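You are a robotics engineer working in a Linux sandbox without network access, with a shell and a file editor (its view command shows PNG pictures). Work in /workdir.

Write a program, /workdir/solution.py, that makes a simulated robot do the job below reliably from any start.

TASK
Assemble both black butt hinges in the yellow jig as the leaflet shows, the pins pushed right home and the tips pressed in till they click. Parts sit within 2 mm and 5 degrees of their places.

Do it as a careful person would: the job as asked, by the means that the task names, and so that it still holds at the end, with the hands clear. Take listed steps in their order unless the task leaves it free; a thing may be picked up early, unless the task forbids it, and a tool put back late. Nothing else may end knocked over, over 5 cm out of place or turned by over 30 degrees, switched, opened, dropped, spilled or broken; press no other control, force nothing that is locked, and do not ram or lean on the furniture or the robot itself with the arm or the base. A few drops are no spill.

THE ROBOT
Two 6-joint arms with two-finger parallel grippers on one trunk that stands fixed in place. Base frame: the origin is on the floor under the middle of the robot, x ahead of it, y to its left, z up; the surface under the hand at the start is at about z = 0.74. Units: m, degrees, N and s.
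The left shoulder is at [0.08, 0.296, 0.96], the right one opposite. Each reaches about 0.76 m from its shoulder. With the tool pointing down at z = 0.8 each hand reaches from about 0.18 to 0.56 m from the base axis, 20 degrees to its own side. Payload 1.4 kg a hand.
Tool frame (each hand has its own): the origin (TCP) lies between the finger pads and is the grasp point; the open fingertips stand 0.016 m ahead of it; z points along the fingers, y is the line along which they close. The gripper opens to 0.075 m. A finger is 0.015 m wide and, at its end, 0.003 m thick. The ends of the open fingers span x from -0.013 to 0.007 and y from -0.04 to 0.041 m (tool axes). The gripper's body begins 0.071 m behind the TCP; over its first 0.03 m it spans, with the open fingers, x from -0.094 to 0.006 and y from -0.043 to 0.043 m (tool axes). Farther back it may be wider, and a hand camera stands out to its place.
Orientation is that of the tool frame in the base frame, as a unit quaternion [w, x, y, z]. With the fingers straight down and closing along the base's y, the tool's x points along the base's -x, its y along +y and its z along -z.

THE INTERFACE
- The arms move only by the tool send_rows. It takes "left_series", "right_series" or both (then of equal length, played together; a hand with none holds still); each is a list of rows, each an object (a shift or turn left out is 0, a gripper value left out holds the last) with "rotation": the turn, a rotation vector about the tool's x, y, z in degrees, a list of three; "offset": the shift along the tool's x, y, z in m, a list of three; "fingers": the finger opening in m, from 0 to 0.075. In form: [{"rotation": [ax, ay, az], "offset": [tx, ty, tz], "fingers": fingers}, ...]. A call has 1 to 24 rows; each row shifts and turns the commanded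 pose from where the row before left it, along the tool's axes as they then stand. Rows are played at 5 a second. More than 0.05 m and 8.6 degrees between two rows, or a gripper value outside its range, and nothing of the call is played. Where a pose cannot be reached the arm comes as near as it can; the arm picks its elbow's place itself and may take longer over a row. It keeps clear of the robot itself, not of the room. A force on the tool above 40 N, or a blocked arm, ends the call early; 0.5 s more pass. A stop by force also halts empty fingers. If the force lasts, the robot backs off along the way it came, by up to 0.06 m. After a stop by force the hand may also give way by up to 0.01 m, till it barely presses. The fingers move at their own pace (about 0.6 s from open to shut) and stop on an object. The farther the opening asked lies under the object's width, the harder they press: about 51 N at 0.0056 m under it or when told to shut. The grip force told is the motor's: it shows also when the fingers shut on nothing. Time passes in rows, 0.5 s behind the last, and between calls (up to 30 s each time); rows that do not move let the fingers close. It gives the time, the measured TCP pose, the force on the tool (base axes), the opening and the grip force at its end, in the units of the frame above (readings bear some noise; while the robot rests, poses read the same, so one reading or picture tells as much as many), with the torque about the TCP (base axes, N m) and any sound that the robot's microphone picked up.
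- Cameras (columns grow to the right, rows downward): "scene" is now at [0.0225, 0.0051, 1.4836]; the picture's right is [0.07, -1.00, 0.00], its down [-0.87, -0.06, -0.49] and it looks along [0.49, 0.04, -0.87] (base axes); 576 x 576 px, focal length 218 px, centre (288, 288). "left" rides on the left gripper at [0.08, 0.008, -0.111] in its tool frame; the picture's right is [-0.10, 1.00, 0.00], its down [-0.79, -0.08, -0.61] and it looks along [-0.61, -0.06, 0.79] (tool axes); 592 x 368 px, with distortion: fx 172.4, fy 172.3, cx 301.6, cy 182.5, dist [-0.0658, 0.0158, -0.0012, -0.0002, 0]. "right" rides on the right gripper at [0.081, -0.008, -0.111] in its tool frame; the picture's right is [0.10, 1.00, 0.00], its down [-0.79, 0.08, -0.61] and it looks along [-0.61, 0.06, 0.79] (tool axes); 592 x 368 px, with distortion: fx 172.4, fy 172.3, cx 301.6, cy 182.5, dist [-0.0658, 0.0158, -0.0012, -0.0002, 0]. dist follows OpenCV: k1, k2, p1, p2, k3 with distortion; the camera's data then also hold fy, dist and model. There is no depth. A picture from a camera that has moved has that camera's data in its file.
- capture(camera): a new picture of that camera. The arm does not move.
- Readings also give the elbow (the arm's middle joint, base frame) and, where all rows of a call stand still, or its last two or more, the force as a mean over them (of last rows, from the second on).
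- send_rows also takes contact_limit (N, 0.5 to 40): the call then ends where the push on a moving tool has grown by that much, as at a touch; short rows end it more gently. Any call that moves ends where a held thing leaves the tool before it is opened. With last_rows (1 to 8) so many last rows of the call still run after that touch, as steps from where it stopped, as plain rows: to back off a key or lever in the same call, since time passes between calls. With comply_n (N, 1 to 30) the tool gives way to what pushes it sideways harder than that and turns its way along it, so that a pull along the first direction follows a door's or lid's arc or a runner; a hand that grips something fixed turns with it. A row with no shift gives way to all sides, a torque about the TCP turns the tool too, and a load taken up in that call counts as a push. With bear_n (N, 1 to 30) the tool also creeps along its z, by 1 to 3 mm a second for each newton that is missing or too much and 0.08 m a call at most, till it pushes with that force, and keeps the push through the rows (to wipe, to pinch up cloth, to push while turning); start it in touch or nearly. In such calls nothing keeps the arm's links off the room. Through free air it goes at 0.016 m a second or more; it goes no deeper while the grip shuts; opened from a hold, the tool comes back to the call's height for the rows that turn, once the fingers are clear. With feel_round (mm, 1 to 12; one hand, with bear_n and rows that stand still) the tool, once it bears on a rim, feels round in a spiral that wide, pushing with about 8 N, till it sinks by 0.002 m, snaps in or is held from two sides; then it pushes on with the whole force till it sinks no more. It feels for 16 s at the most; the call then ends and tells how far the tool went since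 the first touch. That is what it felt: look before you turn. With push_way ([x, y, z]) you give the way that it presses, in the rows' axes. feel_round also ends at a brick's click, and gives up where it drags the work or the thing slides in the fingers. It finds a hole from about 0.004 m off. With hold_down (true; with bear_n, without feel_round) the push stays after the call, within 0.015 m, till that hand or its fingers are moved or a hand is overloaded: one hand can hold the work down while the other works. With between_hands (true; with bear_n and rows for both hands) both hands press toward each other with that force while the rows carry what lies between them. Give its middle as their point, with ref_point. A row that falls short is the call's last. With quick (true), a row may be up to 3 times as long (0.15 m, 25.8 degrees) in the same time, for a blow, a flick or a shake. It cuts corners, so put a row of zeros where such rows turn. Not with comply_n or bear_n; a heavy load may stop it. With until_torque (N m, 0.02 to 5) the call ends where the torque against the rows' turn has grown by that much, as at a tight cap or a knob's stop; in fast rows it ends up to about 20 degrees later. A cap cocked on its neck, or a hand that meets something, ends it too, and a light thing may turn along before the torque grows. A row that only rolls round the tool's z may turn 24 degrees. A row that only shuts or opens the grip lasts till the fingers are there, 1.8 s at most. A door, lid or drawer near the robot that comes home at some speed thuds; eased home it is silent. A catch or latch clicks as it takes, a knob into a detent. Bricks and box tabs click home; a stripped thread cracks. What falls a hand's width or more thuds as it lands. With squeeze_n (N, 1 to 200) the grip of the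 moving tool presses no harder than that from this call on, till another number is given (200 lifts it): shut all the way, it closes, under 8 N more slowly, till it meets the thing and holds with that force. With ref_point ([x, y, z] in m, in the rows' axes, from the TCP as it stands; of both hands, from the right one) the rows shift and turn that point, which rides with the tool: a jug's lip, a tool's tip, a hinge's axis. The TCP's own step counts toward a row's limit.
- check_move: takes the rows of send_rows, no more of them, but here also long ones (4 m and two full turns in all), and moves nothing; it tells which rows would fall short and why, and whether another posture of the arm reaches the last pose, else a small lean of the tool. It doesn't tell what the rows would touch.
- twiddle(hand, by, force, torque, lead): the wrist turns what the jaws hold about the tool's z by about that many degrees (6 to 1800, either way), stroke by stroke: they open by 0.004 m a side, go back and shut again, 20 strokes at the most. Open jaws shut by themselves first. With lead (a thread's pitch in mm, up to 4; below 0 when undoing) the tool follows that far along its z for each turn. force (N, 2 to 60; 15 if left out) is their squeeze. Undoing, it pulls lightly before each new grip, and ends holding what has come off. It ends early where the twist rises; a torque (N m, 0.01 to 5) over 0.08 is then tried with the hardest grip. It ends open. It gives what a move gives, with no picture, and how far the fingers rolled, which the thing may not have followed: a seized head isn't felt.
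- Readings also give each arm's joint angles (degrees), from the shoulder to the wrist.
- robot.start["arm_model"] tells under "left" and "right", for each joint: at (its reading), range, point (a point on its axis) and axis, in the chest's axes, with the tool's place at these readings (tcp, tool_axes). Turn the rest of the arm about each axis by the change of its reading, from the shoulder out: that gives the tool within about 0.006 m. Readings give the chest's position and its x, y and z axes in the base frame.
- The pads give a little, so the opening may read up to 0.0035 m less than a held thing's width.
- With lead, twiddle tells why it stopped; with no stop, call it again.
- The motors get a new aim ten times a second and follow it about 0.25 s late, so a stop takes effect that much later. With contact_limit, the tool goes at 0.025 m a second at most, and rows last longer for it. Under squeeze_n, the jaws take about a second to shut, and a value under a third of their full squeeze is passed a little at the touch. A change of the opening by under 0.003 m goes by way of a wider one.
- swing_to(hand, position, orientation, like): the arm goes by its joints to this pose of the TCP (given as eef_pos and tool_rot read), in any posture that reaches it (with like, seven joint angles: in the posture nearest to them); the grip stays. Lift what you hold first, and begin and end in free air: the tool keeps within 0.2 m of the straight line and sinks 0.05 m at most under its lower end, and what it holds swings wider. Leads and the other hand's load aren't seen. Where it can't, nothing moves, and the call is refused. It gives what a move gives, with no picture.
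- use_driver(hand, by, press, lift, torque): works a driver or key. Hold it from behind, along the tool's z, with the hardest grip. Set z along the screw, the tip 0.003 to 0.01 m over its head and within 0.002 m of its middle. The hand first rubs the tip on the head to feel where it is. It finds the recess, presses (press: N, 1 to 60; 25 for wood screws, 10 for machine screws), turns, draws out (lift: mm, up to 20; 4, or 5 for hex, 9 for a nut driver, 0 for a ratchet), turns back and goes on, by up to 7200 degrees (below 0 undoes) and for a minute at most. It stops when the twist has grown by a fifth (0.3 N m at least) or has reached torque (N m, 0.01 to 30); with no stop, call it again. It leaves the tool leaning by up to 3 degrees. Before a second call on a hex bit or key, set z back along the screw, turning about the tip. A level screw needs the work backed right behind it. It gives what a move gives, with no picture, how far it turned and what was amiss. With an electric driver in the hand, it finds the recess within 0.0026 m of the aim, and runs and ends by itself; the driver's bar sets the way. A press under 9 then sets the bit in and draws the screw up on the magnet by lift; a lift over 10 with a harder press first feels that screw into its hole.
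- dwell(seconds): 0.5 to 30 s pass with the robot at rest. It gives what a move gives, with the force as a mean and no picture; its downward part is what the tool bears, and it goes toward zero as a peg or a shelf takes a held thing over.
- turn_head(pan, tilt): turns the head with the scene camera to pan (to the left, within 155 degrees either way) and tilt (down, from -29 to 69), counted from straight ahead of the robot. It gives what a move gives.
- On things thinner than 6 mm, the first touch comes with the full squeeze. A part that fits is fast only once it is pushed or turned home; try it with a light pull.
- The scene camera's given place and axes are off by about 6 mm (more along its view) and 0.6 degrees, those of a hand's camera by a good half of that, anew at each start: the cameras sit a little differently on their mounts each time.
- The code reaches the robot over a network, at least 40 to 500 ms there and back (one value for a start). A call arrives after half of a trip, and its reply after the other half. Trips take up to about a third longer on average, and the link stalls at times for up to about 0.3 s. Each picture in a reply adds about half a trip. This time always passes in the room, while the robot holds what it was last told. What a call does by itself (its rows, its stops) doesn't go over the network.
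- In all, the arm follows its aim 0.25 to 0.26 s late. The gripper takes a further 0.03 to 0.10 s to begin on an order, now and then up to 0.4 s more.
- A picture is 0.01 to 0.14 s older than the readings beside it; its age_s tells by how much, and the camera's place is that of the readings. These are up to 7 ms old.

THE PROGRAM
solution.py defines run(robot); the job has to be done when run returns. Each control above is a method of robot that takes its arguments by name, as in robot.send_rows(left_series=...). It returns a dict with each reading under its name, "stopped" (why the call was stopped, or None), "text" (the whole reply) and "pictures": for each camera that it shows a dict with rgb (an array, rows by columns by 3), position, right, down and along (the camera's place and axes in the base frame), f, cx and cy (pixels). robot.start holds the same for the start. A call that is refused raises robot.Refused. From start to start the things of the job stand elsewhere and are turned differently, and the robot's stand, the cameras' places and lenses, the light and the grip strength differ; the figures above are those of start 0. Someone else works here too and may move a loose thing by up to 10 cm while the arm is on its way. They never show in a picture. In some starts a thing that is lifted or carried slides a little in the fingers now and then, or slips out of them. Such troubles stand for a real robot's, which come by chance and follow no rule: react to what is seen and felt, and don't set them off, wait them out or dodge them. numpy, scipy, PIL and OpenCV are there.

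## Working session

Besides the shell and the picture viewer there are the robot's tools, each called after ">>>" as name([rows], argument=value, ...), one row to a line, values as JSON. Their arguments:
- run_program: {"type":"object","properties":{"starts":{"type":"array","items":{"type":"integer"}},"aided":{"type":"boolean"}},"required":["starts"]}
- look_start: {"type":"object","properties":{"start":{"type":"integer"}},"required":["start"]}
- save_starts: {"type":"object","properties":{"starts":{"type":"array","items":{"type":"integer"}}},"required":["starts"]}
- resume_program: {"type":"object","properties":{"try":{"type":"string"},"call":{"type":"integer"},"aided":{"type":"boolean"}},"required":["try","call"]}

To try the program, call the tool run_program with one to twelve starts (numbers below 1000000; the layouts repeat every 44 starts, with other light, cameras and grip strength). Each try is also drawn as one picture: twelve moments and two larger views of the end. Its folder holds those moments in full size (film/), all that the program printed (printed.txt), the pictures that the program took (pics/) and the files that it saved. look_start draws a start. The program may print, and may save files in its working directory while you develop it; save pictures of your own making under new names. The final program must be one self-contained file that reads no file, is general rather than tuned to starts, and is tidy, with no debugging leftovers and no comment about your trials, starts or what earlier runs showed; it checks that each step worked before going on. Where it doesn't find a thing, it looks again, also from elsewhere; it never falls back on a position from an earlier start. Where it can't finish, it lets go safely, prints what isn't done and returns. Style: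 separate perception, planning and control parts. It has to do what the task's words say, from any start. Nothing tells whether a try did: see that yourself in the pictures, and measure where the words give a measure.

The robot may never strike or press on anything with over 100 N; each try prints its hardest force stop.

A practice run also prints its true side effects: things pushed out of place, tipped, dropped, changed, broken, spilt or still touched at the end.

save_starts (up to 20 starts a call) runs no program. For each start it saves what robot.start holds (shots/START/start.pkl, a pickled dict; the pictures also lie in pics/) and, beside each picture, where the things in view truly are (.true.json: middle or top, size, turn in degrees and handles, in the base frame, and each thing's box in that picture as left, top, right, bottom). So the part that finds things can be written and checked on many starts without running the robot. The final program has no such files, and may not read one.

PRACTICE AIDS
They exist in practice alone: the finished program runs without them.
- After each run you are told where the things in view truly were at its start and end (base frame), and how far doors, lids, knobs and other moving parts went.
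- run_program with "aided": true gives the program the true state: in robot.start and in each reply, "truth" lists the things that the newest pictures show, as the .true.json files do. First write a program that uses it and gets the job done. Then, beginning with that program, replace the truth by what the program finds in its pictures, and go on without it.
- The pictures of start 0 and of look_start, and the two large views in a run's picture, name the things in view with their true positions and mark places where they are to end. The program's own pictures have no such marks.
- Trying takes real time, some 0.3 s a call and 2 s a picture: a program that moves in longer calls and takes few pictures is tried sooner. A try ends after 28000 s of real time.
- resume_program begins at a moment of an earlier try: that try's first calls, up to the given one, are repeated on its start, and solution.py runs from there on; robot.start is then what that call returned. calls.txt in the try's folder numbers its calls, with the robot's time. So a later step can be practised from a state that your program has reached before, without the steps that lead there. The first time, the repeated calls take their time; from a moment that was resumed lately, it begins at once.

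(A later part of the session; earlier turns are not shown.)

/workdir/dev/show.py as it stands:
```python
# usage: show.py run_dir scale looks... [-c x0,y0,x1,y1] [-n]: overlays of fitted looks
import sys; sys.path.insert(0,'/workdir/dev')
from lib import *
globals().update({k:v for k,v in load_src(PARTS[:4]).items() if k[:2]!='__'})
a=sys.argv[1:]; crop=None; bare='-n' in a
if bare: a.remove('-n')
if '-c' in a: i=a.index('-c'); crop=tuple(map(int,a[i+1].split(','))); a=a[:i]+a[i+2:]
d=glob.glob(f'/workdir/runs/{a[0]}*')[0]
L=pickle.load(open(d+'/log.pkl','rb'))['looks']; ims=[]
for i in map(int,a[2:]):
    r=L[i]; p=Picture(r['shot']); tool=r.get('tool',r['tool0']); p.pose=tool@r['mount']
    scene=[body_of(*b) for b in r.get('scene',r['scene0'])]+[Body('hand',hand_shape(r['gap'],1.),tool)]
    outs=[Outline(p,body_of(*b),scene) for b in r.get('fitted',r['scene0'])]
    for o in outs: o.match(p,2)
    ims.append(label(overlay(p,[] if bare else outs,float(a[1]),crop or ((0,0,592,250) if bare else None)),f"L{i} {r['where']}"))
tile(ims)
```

View /workdir/start0/pics/000_scene.png

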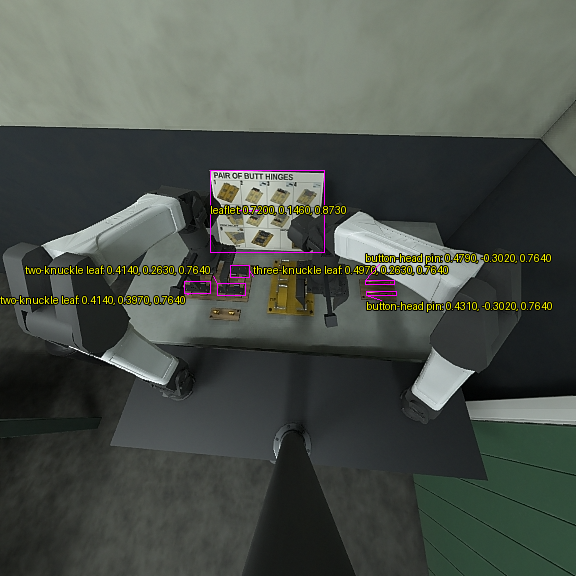

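```bash
cd /workdir && python3 dev/show.py 017_start0 2 9 && cat runs/017_start1/notes.txt | cut -c1-250
```

```text
=== three-knuckle leaf c5 t=3.6
L0 c7 survey l surprise[4.4 1.8 -0.6 0.3 0.5 -1.5] sup 0.94/190 0.1s
   see three-knuckle leaf [21.6 66.8 24.5] 0.5
   see two-knuckle leaf [-25.4 -67.0 24.5] 0.4
   see three-knuckle leaf [21.6 -66.5 24.5] 0.5
   see two-knuckle leaf [-25.6 67.1 24.5] 0.8
   plan (s25 l16>16) strain 0.0 0.1
L1 c9 take l surprise[-0.5 -2.0 1.0 0.2 -0.5 -0.4] sup 0.97/250 0.88/90 moved[-0.1 -1.6 -0.0 0.0 -0.0 -0.5] 0.2s
L2 c12 take l surprise[0.9 1.1 0.2 0.1 0.1 -0.0] sup 0.99/230 0.79/90 moved[0.7 -0.2 -0.0 0.0 -0.0 0.2] 0.2s
L3 c17 take l surprise[0.0 0.6 -0.9 0.2 0.1 0.1] sup 1.00/180 0.90/93 slid[-0.1 0.1 0.0 -0.2 -0.0 0.3] 0.2s
>>    !! call 19 stopped: stopped in row 10 (left hand): the held thing left the tool; the commanded pose is now the measured one
>> three-knuckle leaf: the left arm stopped: stopped in row 10 (left hand): the held thing left the tool; the commanded pose is now the measured one
L4 c22 survey l surprise[2.2 -5.0 -3.2 0.5 0.2 -0.6] sup 0.74/375 0.1s
   see two-knuckle leaf [240.5 -351.2 6.5] -120.8
L5 c25 survey l surprise[-0.4 -0.6 -0.1 -0.2 0.0 0.0] sup 0.95/187 0.1s
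   see three-knuckle leaf [21.9 66.9 24.5] 0.5
   see two-knuckle leaf [-25.3 -66.9 24.5] 0.3
   see two-knuckle leaf [-25.6 67.4 24.5] 0.7
   plan (s25 l16>16) strain 0.0 0.1
L6 c27 take l surprise[-2.0 -0.1 1.8 0.1 -0.9 -0.1] sup 0.81/215 0.81/98 moved[-0.6 0.0 -0.0 0.0 -0.0 -0.3] 0.1s
L7 c33 take l surprise[1.7 -0.3 -0.6 -0.1 0.6 0.2] sup 0.89/226 0.89/96 moved[0.8 -0.0 -0.0 -0.0 0.0 0.4] 0.2s
L8 c41 take l surprise[1.3 0.0 -0.8 0.0 0.6 -0.0] sup 0.84/188 0.95/91 slid[-0.1 0.5 0.1 -0.0 0.0 -0.2] 0.1s
L9 c43 approaches l surprise[1.8 -1.7 -1.0 0.2 0.3 -0.1] sup 0.55/533 0.84/92 slid[0.1 -0.3 -0.2 -0.2 0.0 -0.1] injig[3.9 2.0 30.5 0.7 -0.3 -0.5] 0.2s
L10 c46 approaches l surprise[0.7 1.4 -1.0 -0.0 -0.2 0.3] sup 0.51/607 0.90/92 slid[0.1 0.1 0.2 -0.1 0.4 0.1] injig[1.1 1.0 17.0 -0.1 0.2 0.4] 0.3s
L11 c48 approaches l surprise[0.5 0.5 0.3 -0.3 -0.1 -0.0] sup 0.52/600 0.91/91 slid[0.0 0.0 0.0 -0.0 0.0 0.1] injig[0.2 -0.0 17.1 -0.1 0.1 0.2] 0.2s
   feed False c49-58 short 4.7 till 0.5 miss [-0.3 -0.5 4.7 -0.2 -0.0 -0.0] F [-0.3 -0.7 2.1] lead [0 -3 -2 -0 -0 -0]
L12 c63 approaches l surprise[-1.3 -0.9 0.0 -0.2 -0.1 -0.1] sup 0.52/596 0.96/90 slid[0.5 -0.1 -1.3 1.7 -0.2 0.4] injig[0.5 -0.8 17.8 1.4 -0.5 0.4] 0.2s
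L13 c66 approaches l surprise[-0.7 -0.2 -1.3 -0.7 0.1 -0.1] sup 0.54/584 0.97/90 slid[0.0 0.1 0.0 0.0 0.0 0.1] injig[-1.6 -1.0 15.8 -0.7 0.1 0.1] 0.2s
   feed True c73-82 short 0.2 till 0.5 miss [0.2 -0.1 0.2 0.1 0.1 -0.1] F [3.2 -1.7 -0.3] lead [3 -5 2 -1 -1 -0]
L14 c86 check_leaf l surprise[-0.4 -0.3 -2.1 0.1 0.2 -0.5] sup 0.47/445 0.92/93 moved[0.5 -0.7 -1.5 -0.5 -0.4 -0.5] injig[0.5 -0.7 -1.5 -0.5 -0.4 -0.5] 0.2s
=== two-knuckle leaf c86 t=103.0
L15 c90 survey l surprise[-0.1 -0.9 0.1 0.2 -0.1 0.0] sup 0.94/186 0.1s
   see two-knuckle leaf [-25.4 -67.2 24.5] 0.3
   see two-knuckle leaf [-25.5 67.0 24.5] 0.6
   see three-knuckle leaf [28.4 -198.2 9.8] 20.0
   plan (s25 l4>12) strain 0.0 0.1
L16 c92 take l surprise[1.5 2.2 0.1 0.0 0.4 0.1] sup 0.98/275 0.88/66 moved[-0.8 -0.9 -0.0 0.0 0.0 0.2] 0.1s
L17 c95 take l surprise[0.5 0.9 0.5 -0.1 -0.0 0.1] sup 0.99/267 0.85/54 moved[0.0 0.0 -0.0 0.0 0.0 -0.1] 0.2s
L18 c102 take l surprise[0.0 0.4 -0.6 0.1 -0.1 0.0] sup 0.97/212 0.90/36 slid[-0.2 0.9 -0.1 -0.2 0.0 -0.1] 0.2s
L19 c104 approaches l surprise[0.7 -0.1 -0.4 0.0 -0.3 0.0] sup 0.65/521 0.94/31 slid[-0.1 0.2 0.2 0.3 -0.1 0.1] injig[0.2 4.0 37.3 0.5 -8.7 -0.4] 0.3s
L20 c106 approaches l surprise[1.0 1.4 -0.1 0.0 -0.1 0.1] sup 0.62/561 1.00/36 slid[0.0 0.1 -0.0 -0.3 0.4 -0.1] injig[-0.2 0.9 23.4 0.4 -7.6 0.2] 0.3s
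L21 c112 approaches l surprise[0.0 0.3 -0.6 0.3 0.1 0.0] sup 0.64/573 0.89/37 slid[0.1 0.0 -0.1 0.0 0.1 0.1] injig[-2.2 -0.7 19.1 -0.1 -7.9 0.0] 0.2s
   feed False c114-117 short 16.8 till 0.5 miss [1.9 -1.5 16.8 -0.3 -0.3 -0.2] F [0.9 -0.9 -0.6] lead [-0 -3 2 -0 -1 -0]
L22 c123 approaches l surprise[-0.2 -0.3 -0.1 0.2 0.0 -0.1] sup 0.62/566 0.88/35 slid[-0.1 -0.0 0.1 0.0 0.1 -0.1] injig[-1.4 -0.2 23.1 0.2 -7.9 0.1] 0.2s
L23 c130 approaches l surprise[0.9 0.7 0.8 0.2 0.0 -0.0] sup 0.61/570 0.97/36 slid[0.0 0.0 -0.0 0.0 0.1 0.0] injig[-1.5 0.1 20.5 0.2 -7.8 0.1] 0.3s
   feed True c130-138 short 0.4 till 0.5 miss [-0.6 -0.5 0.4 0.1 0.1 -0.2] F [2.7 -1.7 -1.5] lead [1 -2 0 -1 -0 -0]
L24 c142 check_leaf l surprise[-0.2 -0.3 0.1 0.1 0.2 -0.2] sup 0.46/418 0.66/81 moved[0.4 -0.8 -1.0 -0.4 3.1 -0.7] injig[0.4 -0.8 -1.0 -0.4 3.1 -0.7] 0.3s
=== pin c144 t=168.9
L25 c146 survey r surprise[6.3 -5.9 0.4 0.8 -0.3 1.5] sup 0.92/130 0.1s
   see pin [-24.3 -39.9 24.3] 1.0
   see pin [23.5 -39.9 24.3] 0.4
   plan (s5 l0>4) strain 0.3 0.0
L26 c148 take r surprise[2.5 -5.3 -0.9 2.1 0.2 -0.3] sup 0.95/76 0.85/37 moved[0.1 -0.6 -0.0 0.0 0.0 0.1] 0.1s
L27 c151 take r surprise[-0.7 -2.7 -1.5 0.2 0.5 -0.4] sup 0.92/62 0.90/31 moved[0.0 0.2 -0.0 -0.0 0.0 -0.3] 0.1s
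L28 c161 take r surprise[1.0 0.1 -0.3 0.2 0.0 0.1] sup 0.94/80 1.00/23 slid[-0.3 0.2 0.2 -0.1 -0.0 0.2] 0.1s
>>    !! call 162 stopped: stopped in row 9 (right hand): the held thing left the tool; the commanded pose is now the measured one
>> pin: the right arm stopped: stopped in row 9 (right hand): the held thing left the tool; the commanded pose is now the measured one
L29 c165 survey r surprise[-2.2 -4.1 0.5 1.2 0.5 0.2] sup 0.76/82 0.1s
   see pin [-24.5 -40.2 24.3] 0.4
   see pin [36.4 14.9 14.0] 1.1
   see pin [38.2 85.8 6.5] -176.7
   plan (s30 l0>-0) strain 0.0 0.0
L30 c168 take r surprise[1.6 -2.7 0.5 0.3 0.4 -0.0] sup 0.91/74 0.45/19 moved[-1.3 -0.0 -0.0 0.0 -0.0 -1.6] 0.1s
L31 c171 take r surprise[-0.6 -0.2 -0.4 -0.1 0.2 0.5] sup 0.89/52 0.21/9 moved[1.6 -0.4 0.0 0.0 0.0 -0.2] 0.1s
>> pin: the pin is not where it was
L32 c177 survey r surprise[0.3 -0.0 -0.2 0.6 -0.1 0.1] sup 0.90/127 0.1s
   see pin [36.9 15.9 13.9] 2.4
   see pin [-24.3 -40.6 24.3] 1.0
   plan (s15 l0>-0) strain 0.2 0.0
L33 c180 take r surprise[0.7 -2.1 -0.1 0.0 0.5 -0.0] sup 0.81/102 0.93/33 moved[-1.6 1.2 -0.0 -0.0 0.0 -3.1] 0.1s
L34 c183 take r surprise[0.5 0.3 -0.1 0.1 0.6 0.2] sup 0.82/150 0.81/25 moved[-0.1 0.2 -0.0 -0.0 -0.0 -0.1] 0.1s
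L35 c194 take r surprise[0.4 0.9 -0.9 -0.0 0.2 0.1] sup 0.84/140 0.98/17 slid[0.1 -0.0 -0.3 -0.9 0.0 -0.4] 0.1s
L36 c197 approaches r surprise[-0.8 3.7 -1.9 -0.1 0.1 -0.1] sup 0.68/134 0.81/16 slid[-0.1 -0.2 0.0 0.5 0.0 0.3] injig[1.4 -147.3 31.5 0.2 -0.2 0.2] 0.1s
L37 c200 approaches r surprise[-0.6 0.4 -0.2 -0.1 0.2 -0.1] sup 0.73/112 0.96/17 slid[-0.0 -0.1 0.1 0.1 0.0 0.0] injig[-0.0 -146.2 0.2 0.1 0.1 -0.0] 0.2s
L38 c202 approaches r surprise[0.1 -0.1 -0.0 -0.0 0.1 -0.2] sup 0.73/112 0.97/17 slid[-0.0 -0.0 0.0 0.0 0.0 -0.0] injig[-0.1 -146.1 -0.1 0.1 0.1 -0.1] 0.2s
   feed False c203-208 short 89.7 till 84.0 miss [0.5 -89.7 -0.7 -0.8 0.1 -0.4] F [3.3 -1.5 0.6] lead [1 13 0 2 -0 1]
L39 c214 approaches r surprise[-0.6 2.7 -0.2 0.0 0.1 0.2] sup 0.69/118 0.96/18 slid[0.0 -0.0 0.1 0.8 0.0 -0.0] injig[-1.7 -143.8 0.1 1.2 0.2 0.3] 0.1s
L40 c219 approaches r surprise[0.0 -1.2 -0.1 -0.2 -0.1 -0.1] sup 0.74/112 0.96/19 slid[0.0 -0.0 0.0 0.2 0.0 -0.0] injig[0.9 -146.2 0.6 -0.0 -0.1 -0.2] 0.1s
   feed False c221-226 short 88.5 till 84.0 miss [-0.1 -88.5 -0.1 -1.0 0.5 -0.5] F [-1.2 -2.4 0.4] lead [2 14 -1 2 -1 1]
L41 c231 approaches r surprise[-0.7 1.8 -0.5 -0.0 0.1 0.1] sup 0.73/116 0.99/19 slid[-0.0 -0.0 0.1 0.3 0.0 -0.0] injig[-1.9 -144.5 -0.2 1.1 0.3 0.2] 0.1s
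L42 c238 approaches r surprise[0.4 -0.6 0.3 0.0 -0.0 -0.1] sup 0.74/105 0.98/19 slid[0.0 0.0 -0.0 -0.0 -0.0 -0.0] injig[-1.1 -146.4 -2.4 -0.1 0.1 -0.1] 0.2s
   feed False c242-247 short 88.2 till 84.0 miss [-0.6 -88.3 0.9 -1.0 0.3 -0.2] F [-0.4 -1.9 0.0] lead [3 13 -1 2 -1 1]
L43 c252 approaches r surprise[-0.4 1.5 -0.3 0.1 0.0 0.1] sup 0.73/114 0.96/19 slid[-0.0 -0.0 -0.0 -0.1 -0.0 -0.0] injig[0.6 -145.1 1.1 0.4 -0.1 0.1] 0.2s
L44 c254 approaches r surprise[0.1 -0.7 0.1 -0.0 0.1 -0.1] sup 0.72/112 0.96/19 slid[0.0 0.0 -0.0 -0.1 -0.0 0.0] injig[0.7 -146.5 1.5 -0.3 -0.2 0.0] 0.2s
   feed False c260-266 short 87.4 till 84.0 miss [0.5 -87.4 1.3 -0.8 0.0 -0.4] F [-1.5 -2.8 0.5] lead [2 15 -2 2 -0 1]
L45 c273 approaches r surprise[-0.6 1.2 -0.3 0.1 0.1 0.1] sup 0.71/106 0.96/19 slid[-0.0 -0.0 0.0 0.0 0.0 0.0] injig[0.8 -147.4 -0.2 0.2 0.0 -0.0] 0.2s
L46 c275 approaches r surprise[0.3 -1.2 0.1 -0.1 -0.0 -0.1] sup 0.73/110 0.96/19 slid[0.0 -0.0 0.0 -0.0 -0.0 0.0] injig[0.8 -147.1 0.9 -0.1 0.1 -0.2] 0.2s
   feed False c285-291 short 87.4 till 84.0 miss [0.5 -87.4 1.4 -0.5 -0.1 -0.4] F [-0.4 -2.9 1.4] lead [-0 13 -5 1 0 1]
L47 c298 approaches r surprise[-0.1 1.1 -0.3 -0.0 -0.0 0.1] sup 0.70/104 0.99/18 slid[-0.0 -0.0 0.0 0.0 0.0 0.0] injig[-2.9 -146.6 -2.6 0.1 0.1 0.3] 0.2s
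L48 c303 approaches r surprise[0.0 -0.1 0.3 0.1 0.0 0.0] sup 0.72/111 0.97/19 slid[0.0 0.0 -0.0 -0.0 -0.0 0.0] injig[-0.6 -146.7 0.5 0.1 -0.0 -0.2] 0.2s
   feed False c311-316 short 87.9 till 84.0 miss [-1.0 -87.9 -0.1 -1.0 0.3 -0.2] F [-1.0 -2.9 0.6] lead [3 13 -2 2 -0 1]
L49 c321 approaches r surprise[-0.2 1.4 0.2 0.1 -0.0 0.2] sup 0.70/105 0.95/19 slid[-0.0 0.0 -0.0 0.1 0.0 0.0] injig[-0.5 -145.7 -3.4 0.8 0.3 0.3] 0.2s
L50 c328 approaches r surprise[0.2 -1.5 -0.1 -0.1 0.1 -0.2] sup 0.72/105 0.97/19 slid[-0.0 0.0 -0.1 -0.5 -0.0 0.0] injig[0.7 -146.1 -2.3 -0.7 -0.0 -0.1] 0.2s
   feed False c335-341 short 86.9 till 84.0 miss [1.6 -86.9 3.6 -0.7 -0.3 -0.3] F [0.6 -3.9 3.0] lead [-1 14 -6 1 0 1]
L51 c348 approaches r surprise[-0.5 0.6 -0.4 -0.1 0.1 -0.1] sup 0.71/111 0.97/18 slid[-0.0 -0.0 0.1 0.3 0.0 0.1] injig[-1.1 -147.5 1.9 0.3 0.3 0.2] 0.2s
L52 c355 approaches r surprise[0.2 0.1 0.3 0.0 -0.1 0.0] sup 0.70/112 0.96/18 slid[0.0 0.0 -0.0 -0.1 -0.0 0.0] injig[-0.9 -145.8 -0.4 -0.2 0.3 -0.1] 0.2s
   feed True c365-369 short 82.5 till 84.0 miss [-0.7 -82.5 1.1 0.0 0.1 0.0] F [-0.2 -0.7 1.0] lead [2 4 -2 0 -0 0]
   feed False c370-376 short 68.2 till 9.0 miss [-2.0 -68.3 3.0 -2.4 0.9 -1.0] F [-2.7 -5.0 0.4] lead [4 26 -7 3 -1 2]
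   feed False c378-386 short 39.8 till 9.0 miss [-2.1 -39.8 -0.4 -2.3 0.8 -1.0] F [-2.3 -5.2 1.1] lead [5 25 -4 3 -1 2]
   feed True c388-394 short 8.5 till 9.0 miss [-0.5 -8.5 -2.1 -0.1 0.2 0.0] F [-1.0 -0.5 -1.3] lead [6 9 5 1 -1 0]
L53 c395 insert_pin r surprise[0.6 -2.4 -1.0 -0.4 0.2 -0.2] sup 0.64/298 0.50/7 slid[0.0 -1.1 -1.1 0.0 -0.0 -0.0] injig[0.0 -62.1 -1.6 -0.5 0.4 -0.2] 0.2s
L54 c399 push_home r surprise[-1.0 0.1 -0.8 0.0 0.0 -0.2] sup 0.58/299 0.1s
   feed False c401-413 short -2.7 till -3.0 miss [0.2 2.7 1.1 -0.4 -0.1 -0.4] F [-2.1 -2.4 2.9] lead [-1 12 -4 1 0 1]
   push F [-0.4 -6.6 1.8] 
   push F [-3.3 -8.2 1.1] 
>> pin: the jig is not where the right camera should see it
L56 c426 survey r surprise[0.6 0.3 -0.1 0.2 -0.0 0.0] sup 0.97/127 0.1s
   see pin [-24.3 -40.3 24.3] 1.1
   plan (s5 l0>4) strain 1.1 0.0
L57 c428 take r surprise[2.3 0.1 1.2 0.2 0.4 0.4] sup 0.95/93 0.97/39 moved[0.4 -0.4 -0.0 0.0 0.0 -0.3] 0.1s
L58 c431 take r surprise[0.5 -1.5 1.2 0.1 0.2 -0.1] sup 0.96/76 0.74/32 moved[-0.1 0.3 -0.0 -0.0 0.0 -0.2] 0.1s
L59 c438 take r surprise[-0.1 -1.0 -0.7 0.2 0.1 -0.5] sup 0.96/81 1.00/20 slid[-0.3 0.8 0.9 0.3 0.0 0.4] 0.1s
L60 c441 approaches r surprise[-0.7 0.8 -0.5 0.0 0.1 0.0] sup 0.74/91 0.75/16 slid[0.3 0.2 -0.2 -0.0 0.0 -0.1] injig[1.6 -148.7 32.9 0.1 -4.4 0.1] 0.2s
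>> pin: something is in the right hand's way
>> == {name} c{arm.robot.n} t={arm.robot.t}'); SUM.append('|' + name[:3]); _put_in(bench, arm, name, seat)
                                                                                   ~~~~~~~^^^^^^^^^^^^^^^^^^^^^^^^
  File "solution.py", line 1309, in put_in
    return {PIN: insert_pin, TIP: insert_tip}.get(name, lay_leaf)(bench, arm, seat, arrival)
           ~~~~~~~~~~~~~~~~~~~~~~~~~~~~~~~~~~~~~~~~~~~~~~~~~~~~~~^^^^^^^^^^^^^^^^^^^^^^^^^^^
  File "solution.py", line 1235, in insert_pin
    for goal in approaches(bench, arm, arrival, way, PIN_LENGTH + 2 * MM, BORE_OFFSETS, PIN_LENGTH * Y):
                ~~~~~~~~~~^^^^^^^^^^^^^^^^^^^^^^^^^^^^^^^^^^^^^^^^^^^^^^^^^^^^^^^^^^^^^^^^^^^^^^^^^^^^^
  File "solution.py", line 1199, in approaches
    arm.reach(tool_for(aim, clear + 4 * MM), within=1.5, step=6 * MM)
    ~~~~~~~~~^^^^^^^^^^^^^^^^^^^^^^^^^^^^^^^^^^^^^^^^^^^^^^^^^^^^^^^^
  File "solution.py", line 1029, in reach
    return self.settle(goal, within, tries, point)
           ~~~~~~~~~~~^^^^^^^^^^^^^^^^^^^^^^^^^^^^
  File "solution.py", line 1018, in settle
    raise Trouble(f"something is in the {self.name} hand's way")
<run_path>.Trouble: something is in the right hand's way
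```

View /tmp/a.png

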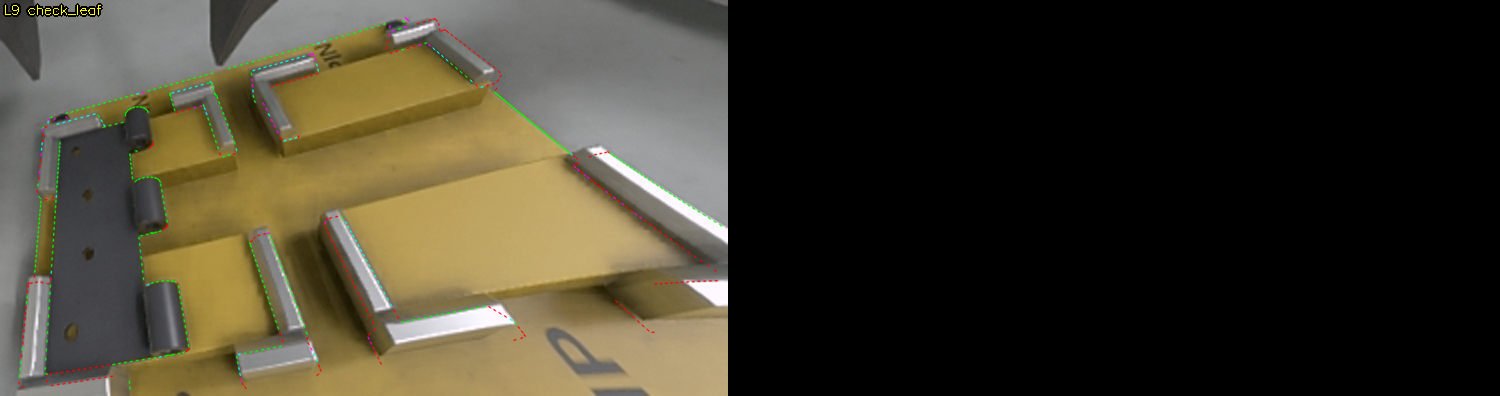

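```bash
cd /workdir && cat dev/refit.py dev/lib.py; python3 dev/show.py 017_start0 4 9 -n -c 0,0,370,200
```

```text
# joint fit of shape parameters over logged looks (dev only)
import sys; sys.path.insert(0,'/workdir/dev')
from lib import *
globals().update({k:v for k,v in load_src(PARTS[:4]).items() if k[:2]!='__'})
def B(xs,ys,zs): return np.array(list(itertools.product(xs,ys,zs)),float)
def RP(profile):
    a=(np.arange(20)+0.5)*np.pi/10
    return np.array([(1.006*r*np.cos(t),y,1.006*r*np.sin(t)) for y,r in profile for t in a])
def BO(x,y,r,zs,n,ph=0):
    a=np.arange(n)*2*np.pi/n+ph*DEG
    return np.array([(x+r*np.cos(t),y+r*np.sin(t),z) for z in zs for t in a])
def jig(p):
    def wall(th,foot,top,dz,dx): return [(0,foot),(0,top-dz),(dx,top),(th-0.5,top),(th,top-0.5),(th,foot)]
    out=[(B((-p['bx'],p['bx']),(-p['by'],p['by']),(0,p['bz'])),YELLOW)]
    out+=[(BO(x*p['boltx'],y*p['bolty'],p['boltr'],(p['bz'],p['boltz']),6,p['boltph']),BLACK) for x in (-1,1) for y in (-1,1)]
    for m,s in itertools.product((p['pitch']/2+p['off'],-p['pitch']/2+p['off']),(-1,1)):
        out.append((B((m-p['padx'],m+p['padx']),(s*p['ch'],s*p['pady']),(p['bz'],p['pz'])),YELLOW))
        for e,L in ((1,p['sfar']),(-1,p['snear'])):
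            out.append((np.array([(m+e*(p['half']+o),s*y,z) for o,z in wall(p['eth'],p['pz'],p['etop'],p['edz'],p['edx']) for y in (p['e0'],p['e1'])]),STEEL))
            out.append((np.array([(m+e*x,s*(p['side']+o),z) for o,z in wall(p['sth'],p['bz'],p['stop'],p['sdz'],p['sdx']) for x in (L,p['send'])]),STEEL))
    return out
def leaf(n):
    def f(p):
        r=p['kr']; x=(p['inner'],p['w3']) if n==3 else (-p['w2'],-p['inner'])
        return [(B(x,(-p['ll'],p['ll']),(-6.5,-6.5+p['pt'])),BLACK)]+[(RP([(p['kp']*k-p['kl'],r),(p['kp']*k+p['kl'],r)]),BLACK) for k in ((-2,0,2) if n==3 else (-1,1))]
    return f
def button(way):
    def f(p):
        L,r,t,e=(p['pl'],p['pr'],p['ptl'],p['per']) if way>0 else (p['sl'],p['sr'],p['stl'],p['ser'])
        return [(RP([(0,p['hr']),(-way*p['h1'],p['hr']),(-way*p['h2'],p['hr2']),(-way*p['h3'],p['hr3'])]),BRASS),(RP([(0,r),(way*(L-t),r),(way*L,e)]),BRASS)]
    return f
FN={JIG:jig,LEAF3:leaf(3),LEAF2:leaf(2),PIN:button(1),TIP:button(-1)}
P=dict(bx=119.6,by=85.3,bz=7.6,boltx=108.2,bolty=75.2,boltr=6,boltz=12.7,boltph=0,pitch=120,off=0.1,padx=48.6,ch=17.2,pady=50.5,pz=24,sfar=16,snear=26.1,half=42,eth=7.1,etop=31.45,edz=5,edx=4,e0=19.2,e1=49.9,side=50.4,sth=7.6,stop=32.35,sdz=5,sdx=4,send=49.2,
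 kr=6.4,inner=7.3,w3=45.75,w2=35.95,ll=49.75,pt=2.9,kp=20.2,kl=9.6,pl=91.5,pr=2.6,ptl=5,per=1.3,sl=6,sr=2.7,stl=2.3,ser=1.3,hr=6.2,h1=13.1,h2=15.5,hr2=5.1,h3=16.6,hr3=2.0)
class V: pass
def make_view(r,name,free):
    """free: function(name,pose,jig)->(pose,root or None) or None to leave the body as scenery"""
    v=V(); v.name=name; v.pic=Picture(r['shot']); v.tool=r['tool']; v.tool0=r['tool']; v.mount=r['mount']; v.gap=r['gap']; v.items=[]
    fitted=[n for n,_ in r['fitted']]; j=[p for n,p in r['scene0'] if n==JIG][0]; anchor=dict(r['scene'])[fitted[0]]
    for i,(n,p) in enumerate(r['scene']):
        held=r['held'] is not None and i==len(r['scene'])-1
        use=n==fitted[0] or (n in (LEAF3,LEAF2,PIN,TIP) and np.abs((inverse(anchor)@p)[:2,3]).max()<0.13) or held
        root=None
        if use and n in (LEAF3,LEAF2,PIN,TIP):
            own=inverse(j)@p
            if held: root=spread(1.5,1.5)
            elif fitted[0]==JIG:
                nest=np.array([55 if own[0,3]>0 else -65,0,30.5])*MM
                p=j@pose(nest+(own[1,3]*Y if n in (PIN,TIP) else 0)); root=spread(np.array([0.7,0.4 if n in (LEAF3,LEAF2) else 2,0.02]),np.array([0.01,0.01,0.3]))
            else: root=spread(np.array([1,1,0.02]),np.array([0.01,0.01,1]))
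        v.items.append(dict(name=n,pose=p,pose0=p,use=use,root=root,steps=np.zeros(6)))
    return v
def fit(views,free,reaches=(3,2,2),sig={}):
    p0=dict(P)
    for reach in reaches:
        shapes=dict(SHAPES); shapes.update({n:[Solid(c,pt) for c,pt in f(P)] for n,f in FN.items()})
        base={n:np.concatenate([c for c,_ in f(P)]) for n,f in FN.items()}
        D={n:np.stack([(np.concatenate([c for c,_ in f({**P,k:P[k]+0.01})])-base[n])/0.01*MM for k in free],-1) for n,f in FN.items()}
        E={n:np.concatenate([s.ends+o for s,o in zip(shapes[n],np.cumsum([0]+[len(s.corners) for s in shapes[n]]))]) for n in FN}
        N=len(free); H=np.diag([1/sig.get(k,2.)**2 for k in free]); b=H@np.array([p0[k]-P[k] for k in free]); keep=[]; res=[]
        for v in views:
            v.pic.pose=v.tool@v.mount; bodies=[Body(i['name'],shapes[i['name']],i['pose']) for i in v.items]
            scene=bodies+[Body('hand',hand_shape(v.gap,1.),v.tool)]; mov=[i for i in v.items if i['root'] is not None]; M=6+6*len(mov)
            h=np.zeros((N+M,N+M)); g=np.zeros(N+M); v.outs=[]
            for it,body in zip(v.items,bodies):
                if not it['use']: continue
                o=Outline(v.pic,body,scene,2.5)
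                if not len(o.points): continue
                o.match(v.pic,reach); v.outs.append(o); r=o.misses(v.pic); G=o.gradient(v.pic,v.tool[:3,3]); J=np.zeros((len(r),N+M)); J[:,N:N+6]=-G
                if it['root'] is not None: k=N+6+6*[id(m) for m in mov].index(id(it)); J[:,k:k+6]=o.gradient(v.pic,it['pose'][:3,3])@it['root']
                if body.name in FN:
                    e=E[body.name]; A,Bb=base[body.name][e[:,0]]*MM,base[body.name][e[:,1]]*MM; d=Bb-A
                    t=np.clip(((o.points[:,None]-A)*d).sum(-1)/(d*d).sum(-1),0,1); w=np.argmin(np.linalg.norm(A+t[...,None]*d-o.points[:,None],axis=-1),1); t=t[np.arange(len(w)),w][:,None,None]
                    J[:,:N]=np.einsum('ni,nik->nk',G[:,:3]@body.pose[:3,:3],D[body.name][e[w,0]]*(1-t)+D[body.name][e[w,1]]*t)
                s=0.25*reach; w=o.weight*o.clear/(s*s+r*r); h+=J.T@(J*w[:,None]); g+=J.T@(w*r); res.append(r[o.clear>0.5])
            Pc=np.diag(1/np.array([.004]*3+[1.5*DEG]*3)**2); h[N:N+6,N:N+6]+=Pc; g[N:N+6]+=Pc@twist_between(v.tool,v.tool0)
            for k,m in enumerate(mov): k=N+6+6*k; h[k:k+6,k:k+6]+=np.eye(6); g[k:k+6]-=m['steps']
            inv=np.linalg.inv(h[N:,N:]); H=H+h[:N,:N]-h[:N,N:]@inv@h[N:,:N]; b=b+g[:N]-h[:N,N:]@inv@g[N:]; keep.append((inv,h[N:,:N],g[N:],mov))
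        d=np.linalg.solve(H,b); sd=np.sqrt(np.diag(np.linalg.inv(H)))
        for k,x in zip(free,d): P[k]+=x
        for v,(inv,c,g,mov) in zip(views,keep):
            x=(inv@(g-c@d)).reshape(-1,6); v.tool=twisted(v.tool,x[0])
            for m,s in zip(mov,x[1:]): m['steps']=m['steps']+s; m['pose']=twisted(m['pose0'],m['root']@m['steps'])
        res=np.concatenate(res); print('n',len(res),'med|r|',np.median(abs(res)).round(3),'>1px',(abs(res)>1).mean().round(3))
    print(' '.join(f'{k}={P[k]:.2f}({s:.2f})' for k,s in zip(free,sd)))
def load(spec):
    views=[]
    for run,idx in spec:
        L=pickle.load(open(glob.glob(f'/workdir/runs/{run}*')[0]+'/log.pkl','rb'))['looks']
        views+=[make_view(L[i],f'{run}:{i}',None) for i in (idx or range(len(L))) if 'tool' in L[i]]
    return views
if __name__=='__main__':
    views=load([('010',[1,2,3,4,5,7,8,9,10,11,12,14]),('014',[0,1,2,3,4,6,13,14,17,18,19,21]),('016',[4,6,9,10,14,16,18,19,26,27,32]),('015',[9,10])])
    free=[k for k in P if k not in ('pitch','pz','ptl','per','stl','ser')]
    fit(views,free,(3,3,3,2,2,2,2),dict(boltph=10))
    pickle.dump(P,open('/tmp/P.pkl','wb'))
    for v in views: print(v.name,(twist_between(v.tool0,v.tool)*U).round(1),end=' | ')
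    tile([label(overlay(v.pic,v.outs,4.5,c),v.name) for v in views for n,c in (('010:7',(150,60,480,220)),('014:14',(200,20,530,180))) if v.name==n])
import pickle, glob, os, sys, time, json
import numpy as np, cv2
PARTS=['a_base','b_shapes','c_vision','d_fit','e_plan','f_control','g_job']
def source(parts=None):
    return ''.join(open(f'/workdir/src/{p}.py').read() for p in (parts or PARTS) if os.path.exists(f'/workdir/src/{p}.py'))
def load_src(parts=None):
    src=source(parts); open('/tmp/_src.py','w').write(src)
    g={'__name__':'src'}; exec(compile(src,'/tmp/_src.py','exec'),g); return g
def overlay(pic,outs,sc=3,crop=None,found=True,rot=True):
    im=(255*(np.clip(pic.rgb,0,255)/255.)**0.75).astype(np.uint8)[:,:,::-1]
    outs=[o for o in outs if len(o.points)]
    pts=np.concatenate([o.pixels(pic) for o in outs]) if outs else np.zeros((0,2))
    if crop is None:
        if len(pts): crop=(max(int(pts[:,0].min())-10,0),max(int(pts[:,1].min())-10,0),int(pts[:,0].max())+10,int(pts[:,1].max())+10)
        else: crop=(0,0,im.shape[1],im.shape[0])
    x0,y0,x1,y1=crop
    im=cv2.resize(np.ascontiguousarray(im[y0:y1,x0:x1]),None,fx=sc,fy=sc,interpolation=cv2.INTER_CUBIC)
    for o in outs:
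        px=o.pixels(pic)
        for i,p in enumerate(px):
            P=(p-[x0,y0]+0.5)*sc-0.5; a=o.across[i][::-1]*[1,-1]*sc*0.6
            col=(0,255,255)
            if found and hasattr(o,'found'):
                m=abs(np.sum((o.found[i]-p)*o.across[i]))
                col=(0,0,255) if o.clear[i]<0.3 else ((0,255,0) if m<0.5 else ((255,255,0) if m<1 else (255,0,255)))
            cv2.line(im,tuple(((P-a)*16).astype(int)),tuple(((P+a)*16).astype(int)),col,1,cv2.LINE_AA,4)
    return np.ascontiguousarray(im[::-1,::-1]) if rot else im
def tile(ims,W=1500,out='/tmp/a.png'):
    rows=[];cur=[]
    for im in ims:
        if cur and sum(i.shape[1] for i in cur)+im.shape[1]>W: rows.append(cur);cur=[]
        cur.append(im[:,:W])
    rows.append(cur); R=[]
    for r in rows:
        h=max(i.shape[0] for i in r); c=np.zeros((h,W,3),np.uint8); x=0
        for i in r: c[:i.shape[0],x:x+i.shape[1]]=i; x+=i.shape[1]
        R.append(c)
    cv2.imwrite(out,np.vstack(R))
def label(im,t):
    cv2.putText(im,str(t),(3,14),0,0.45,(0,0,0),3); cv2.putText(im,str(t),(3,14),0,0.45,(0,255,255),1); return im
U=np.array([1000]*3+[180/np.pi]*3)
np.set_printoptions(suppress=True,linewidth=200)
```

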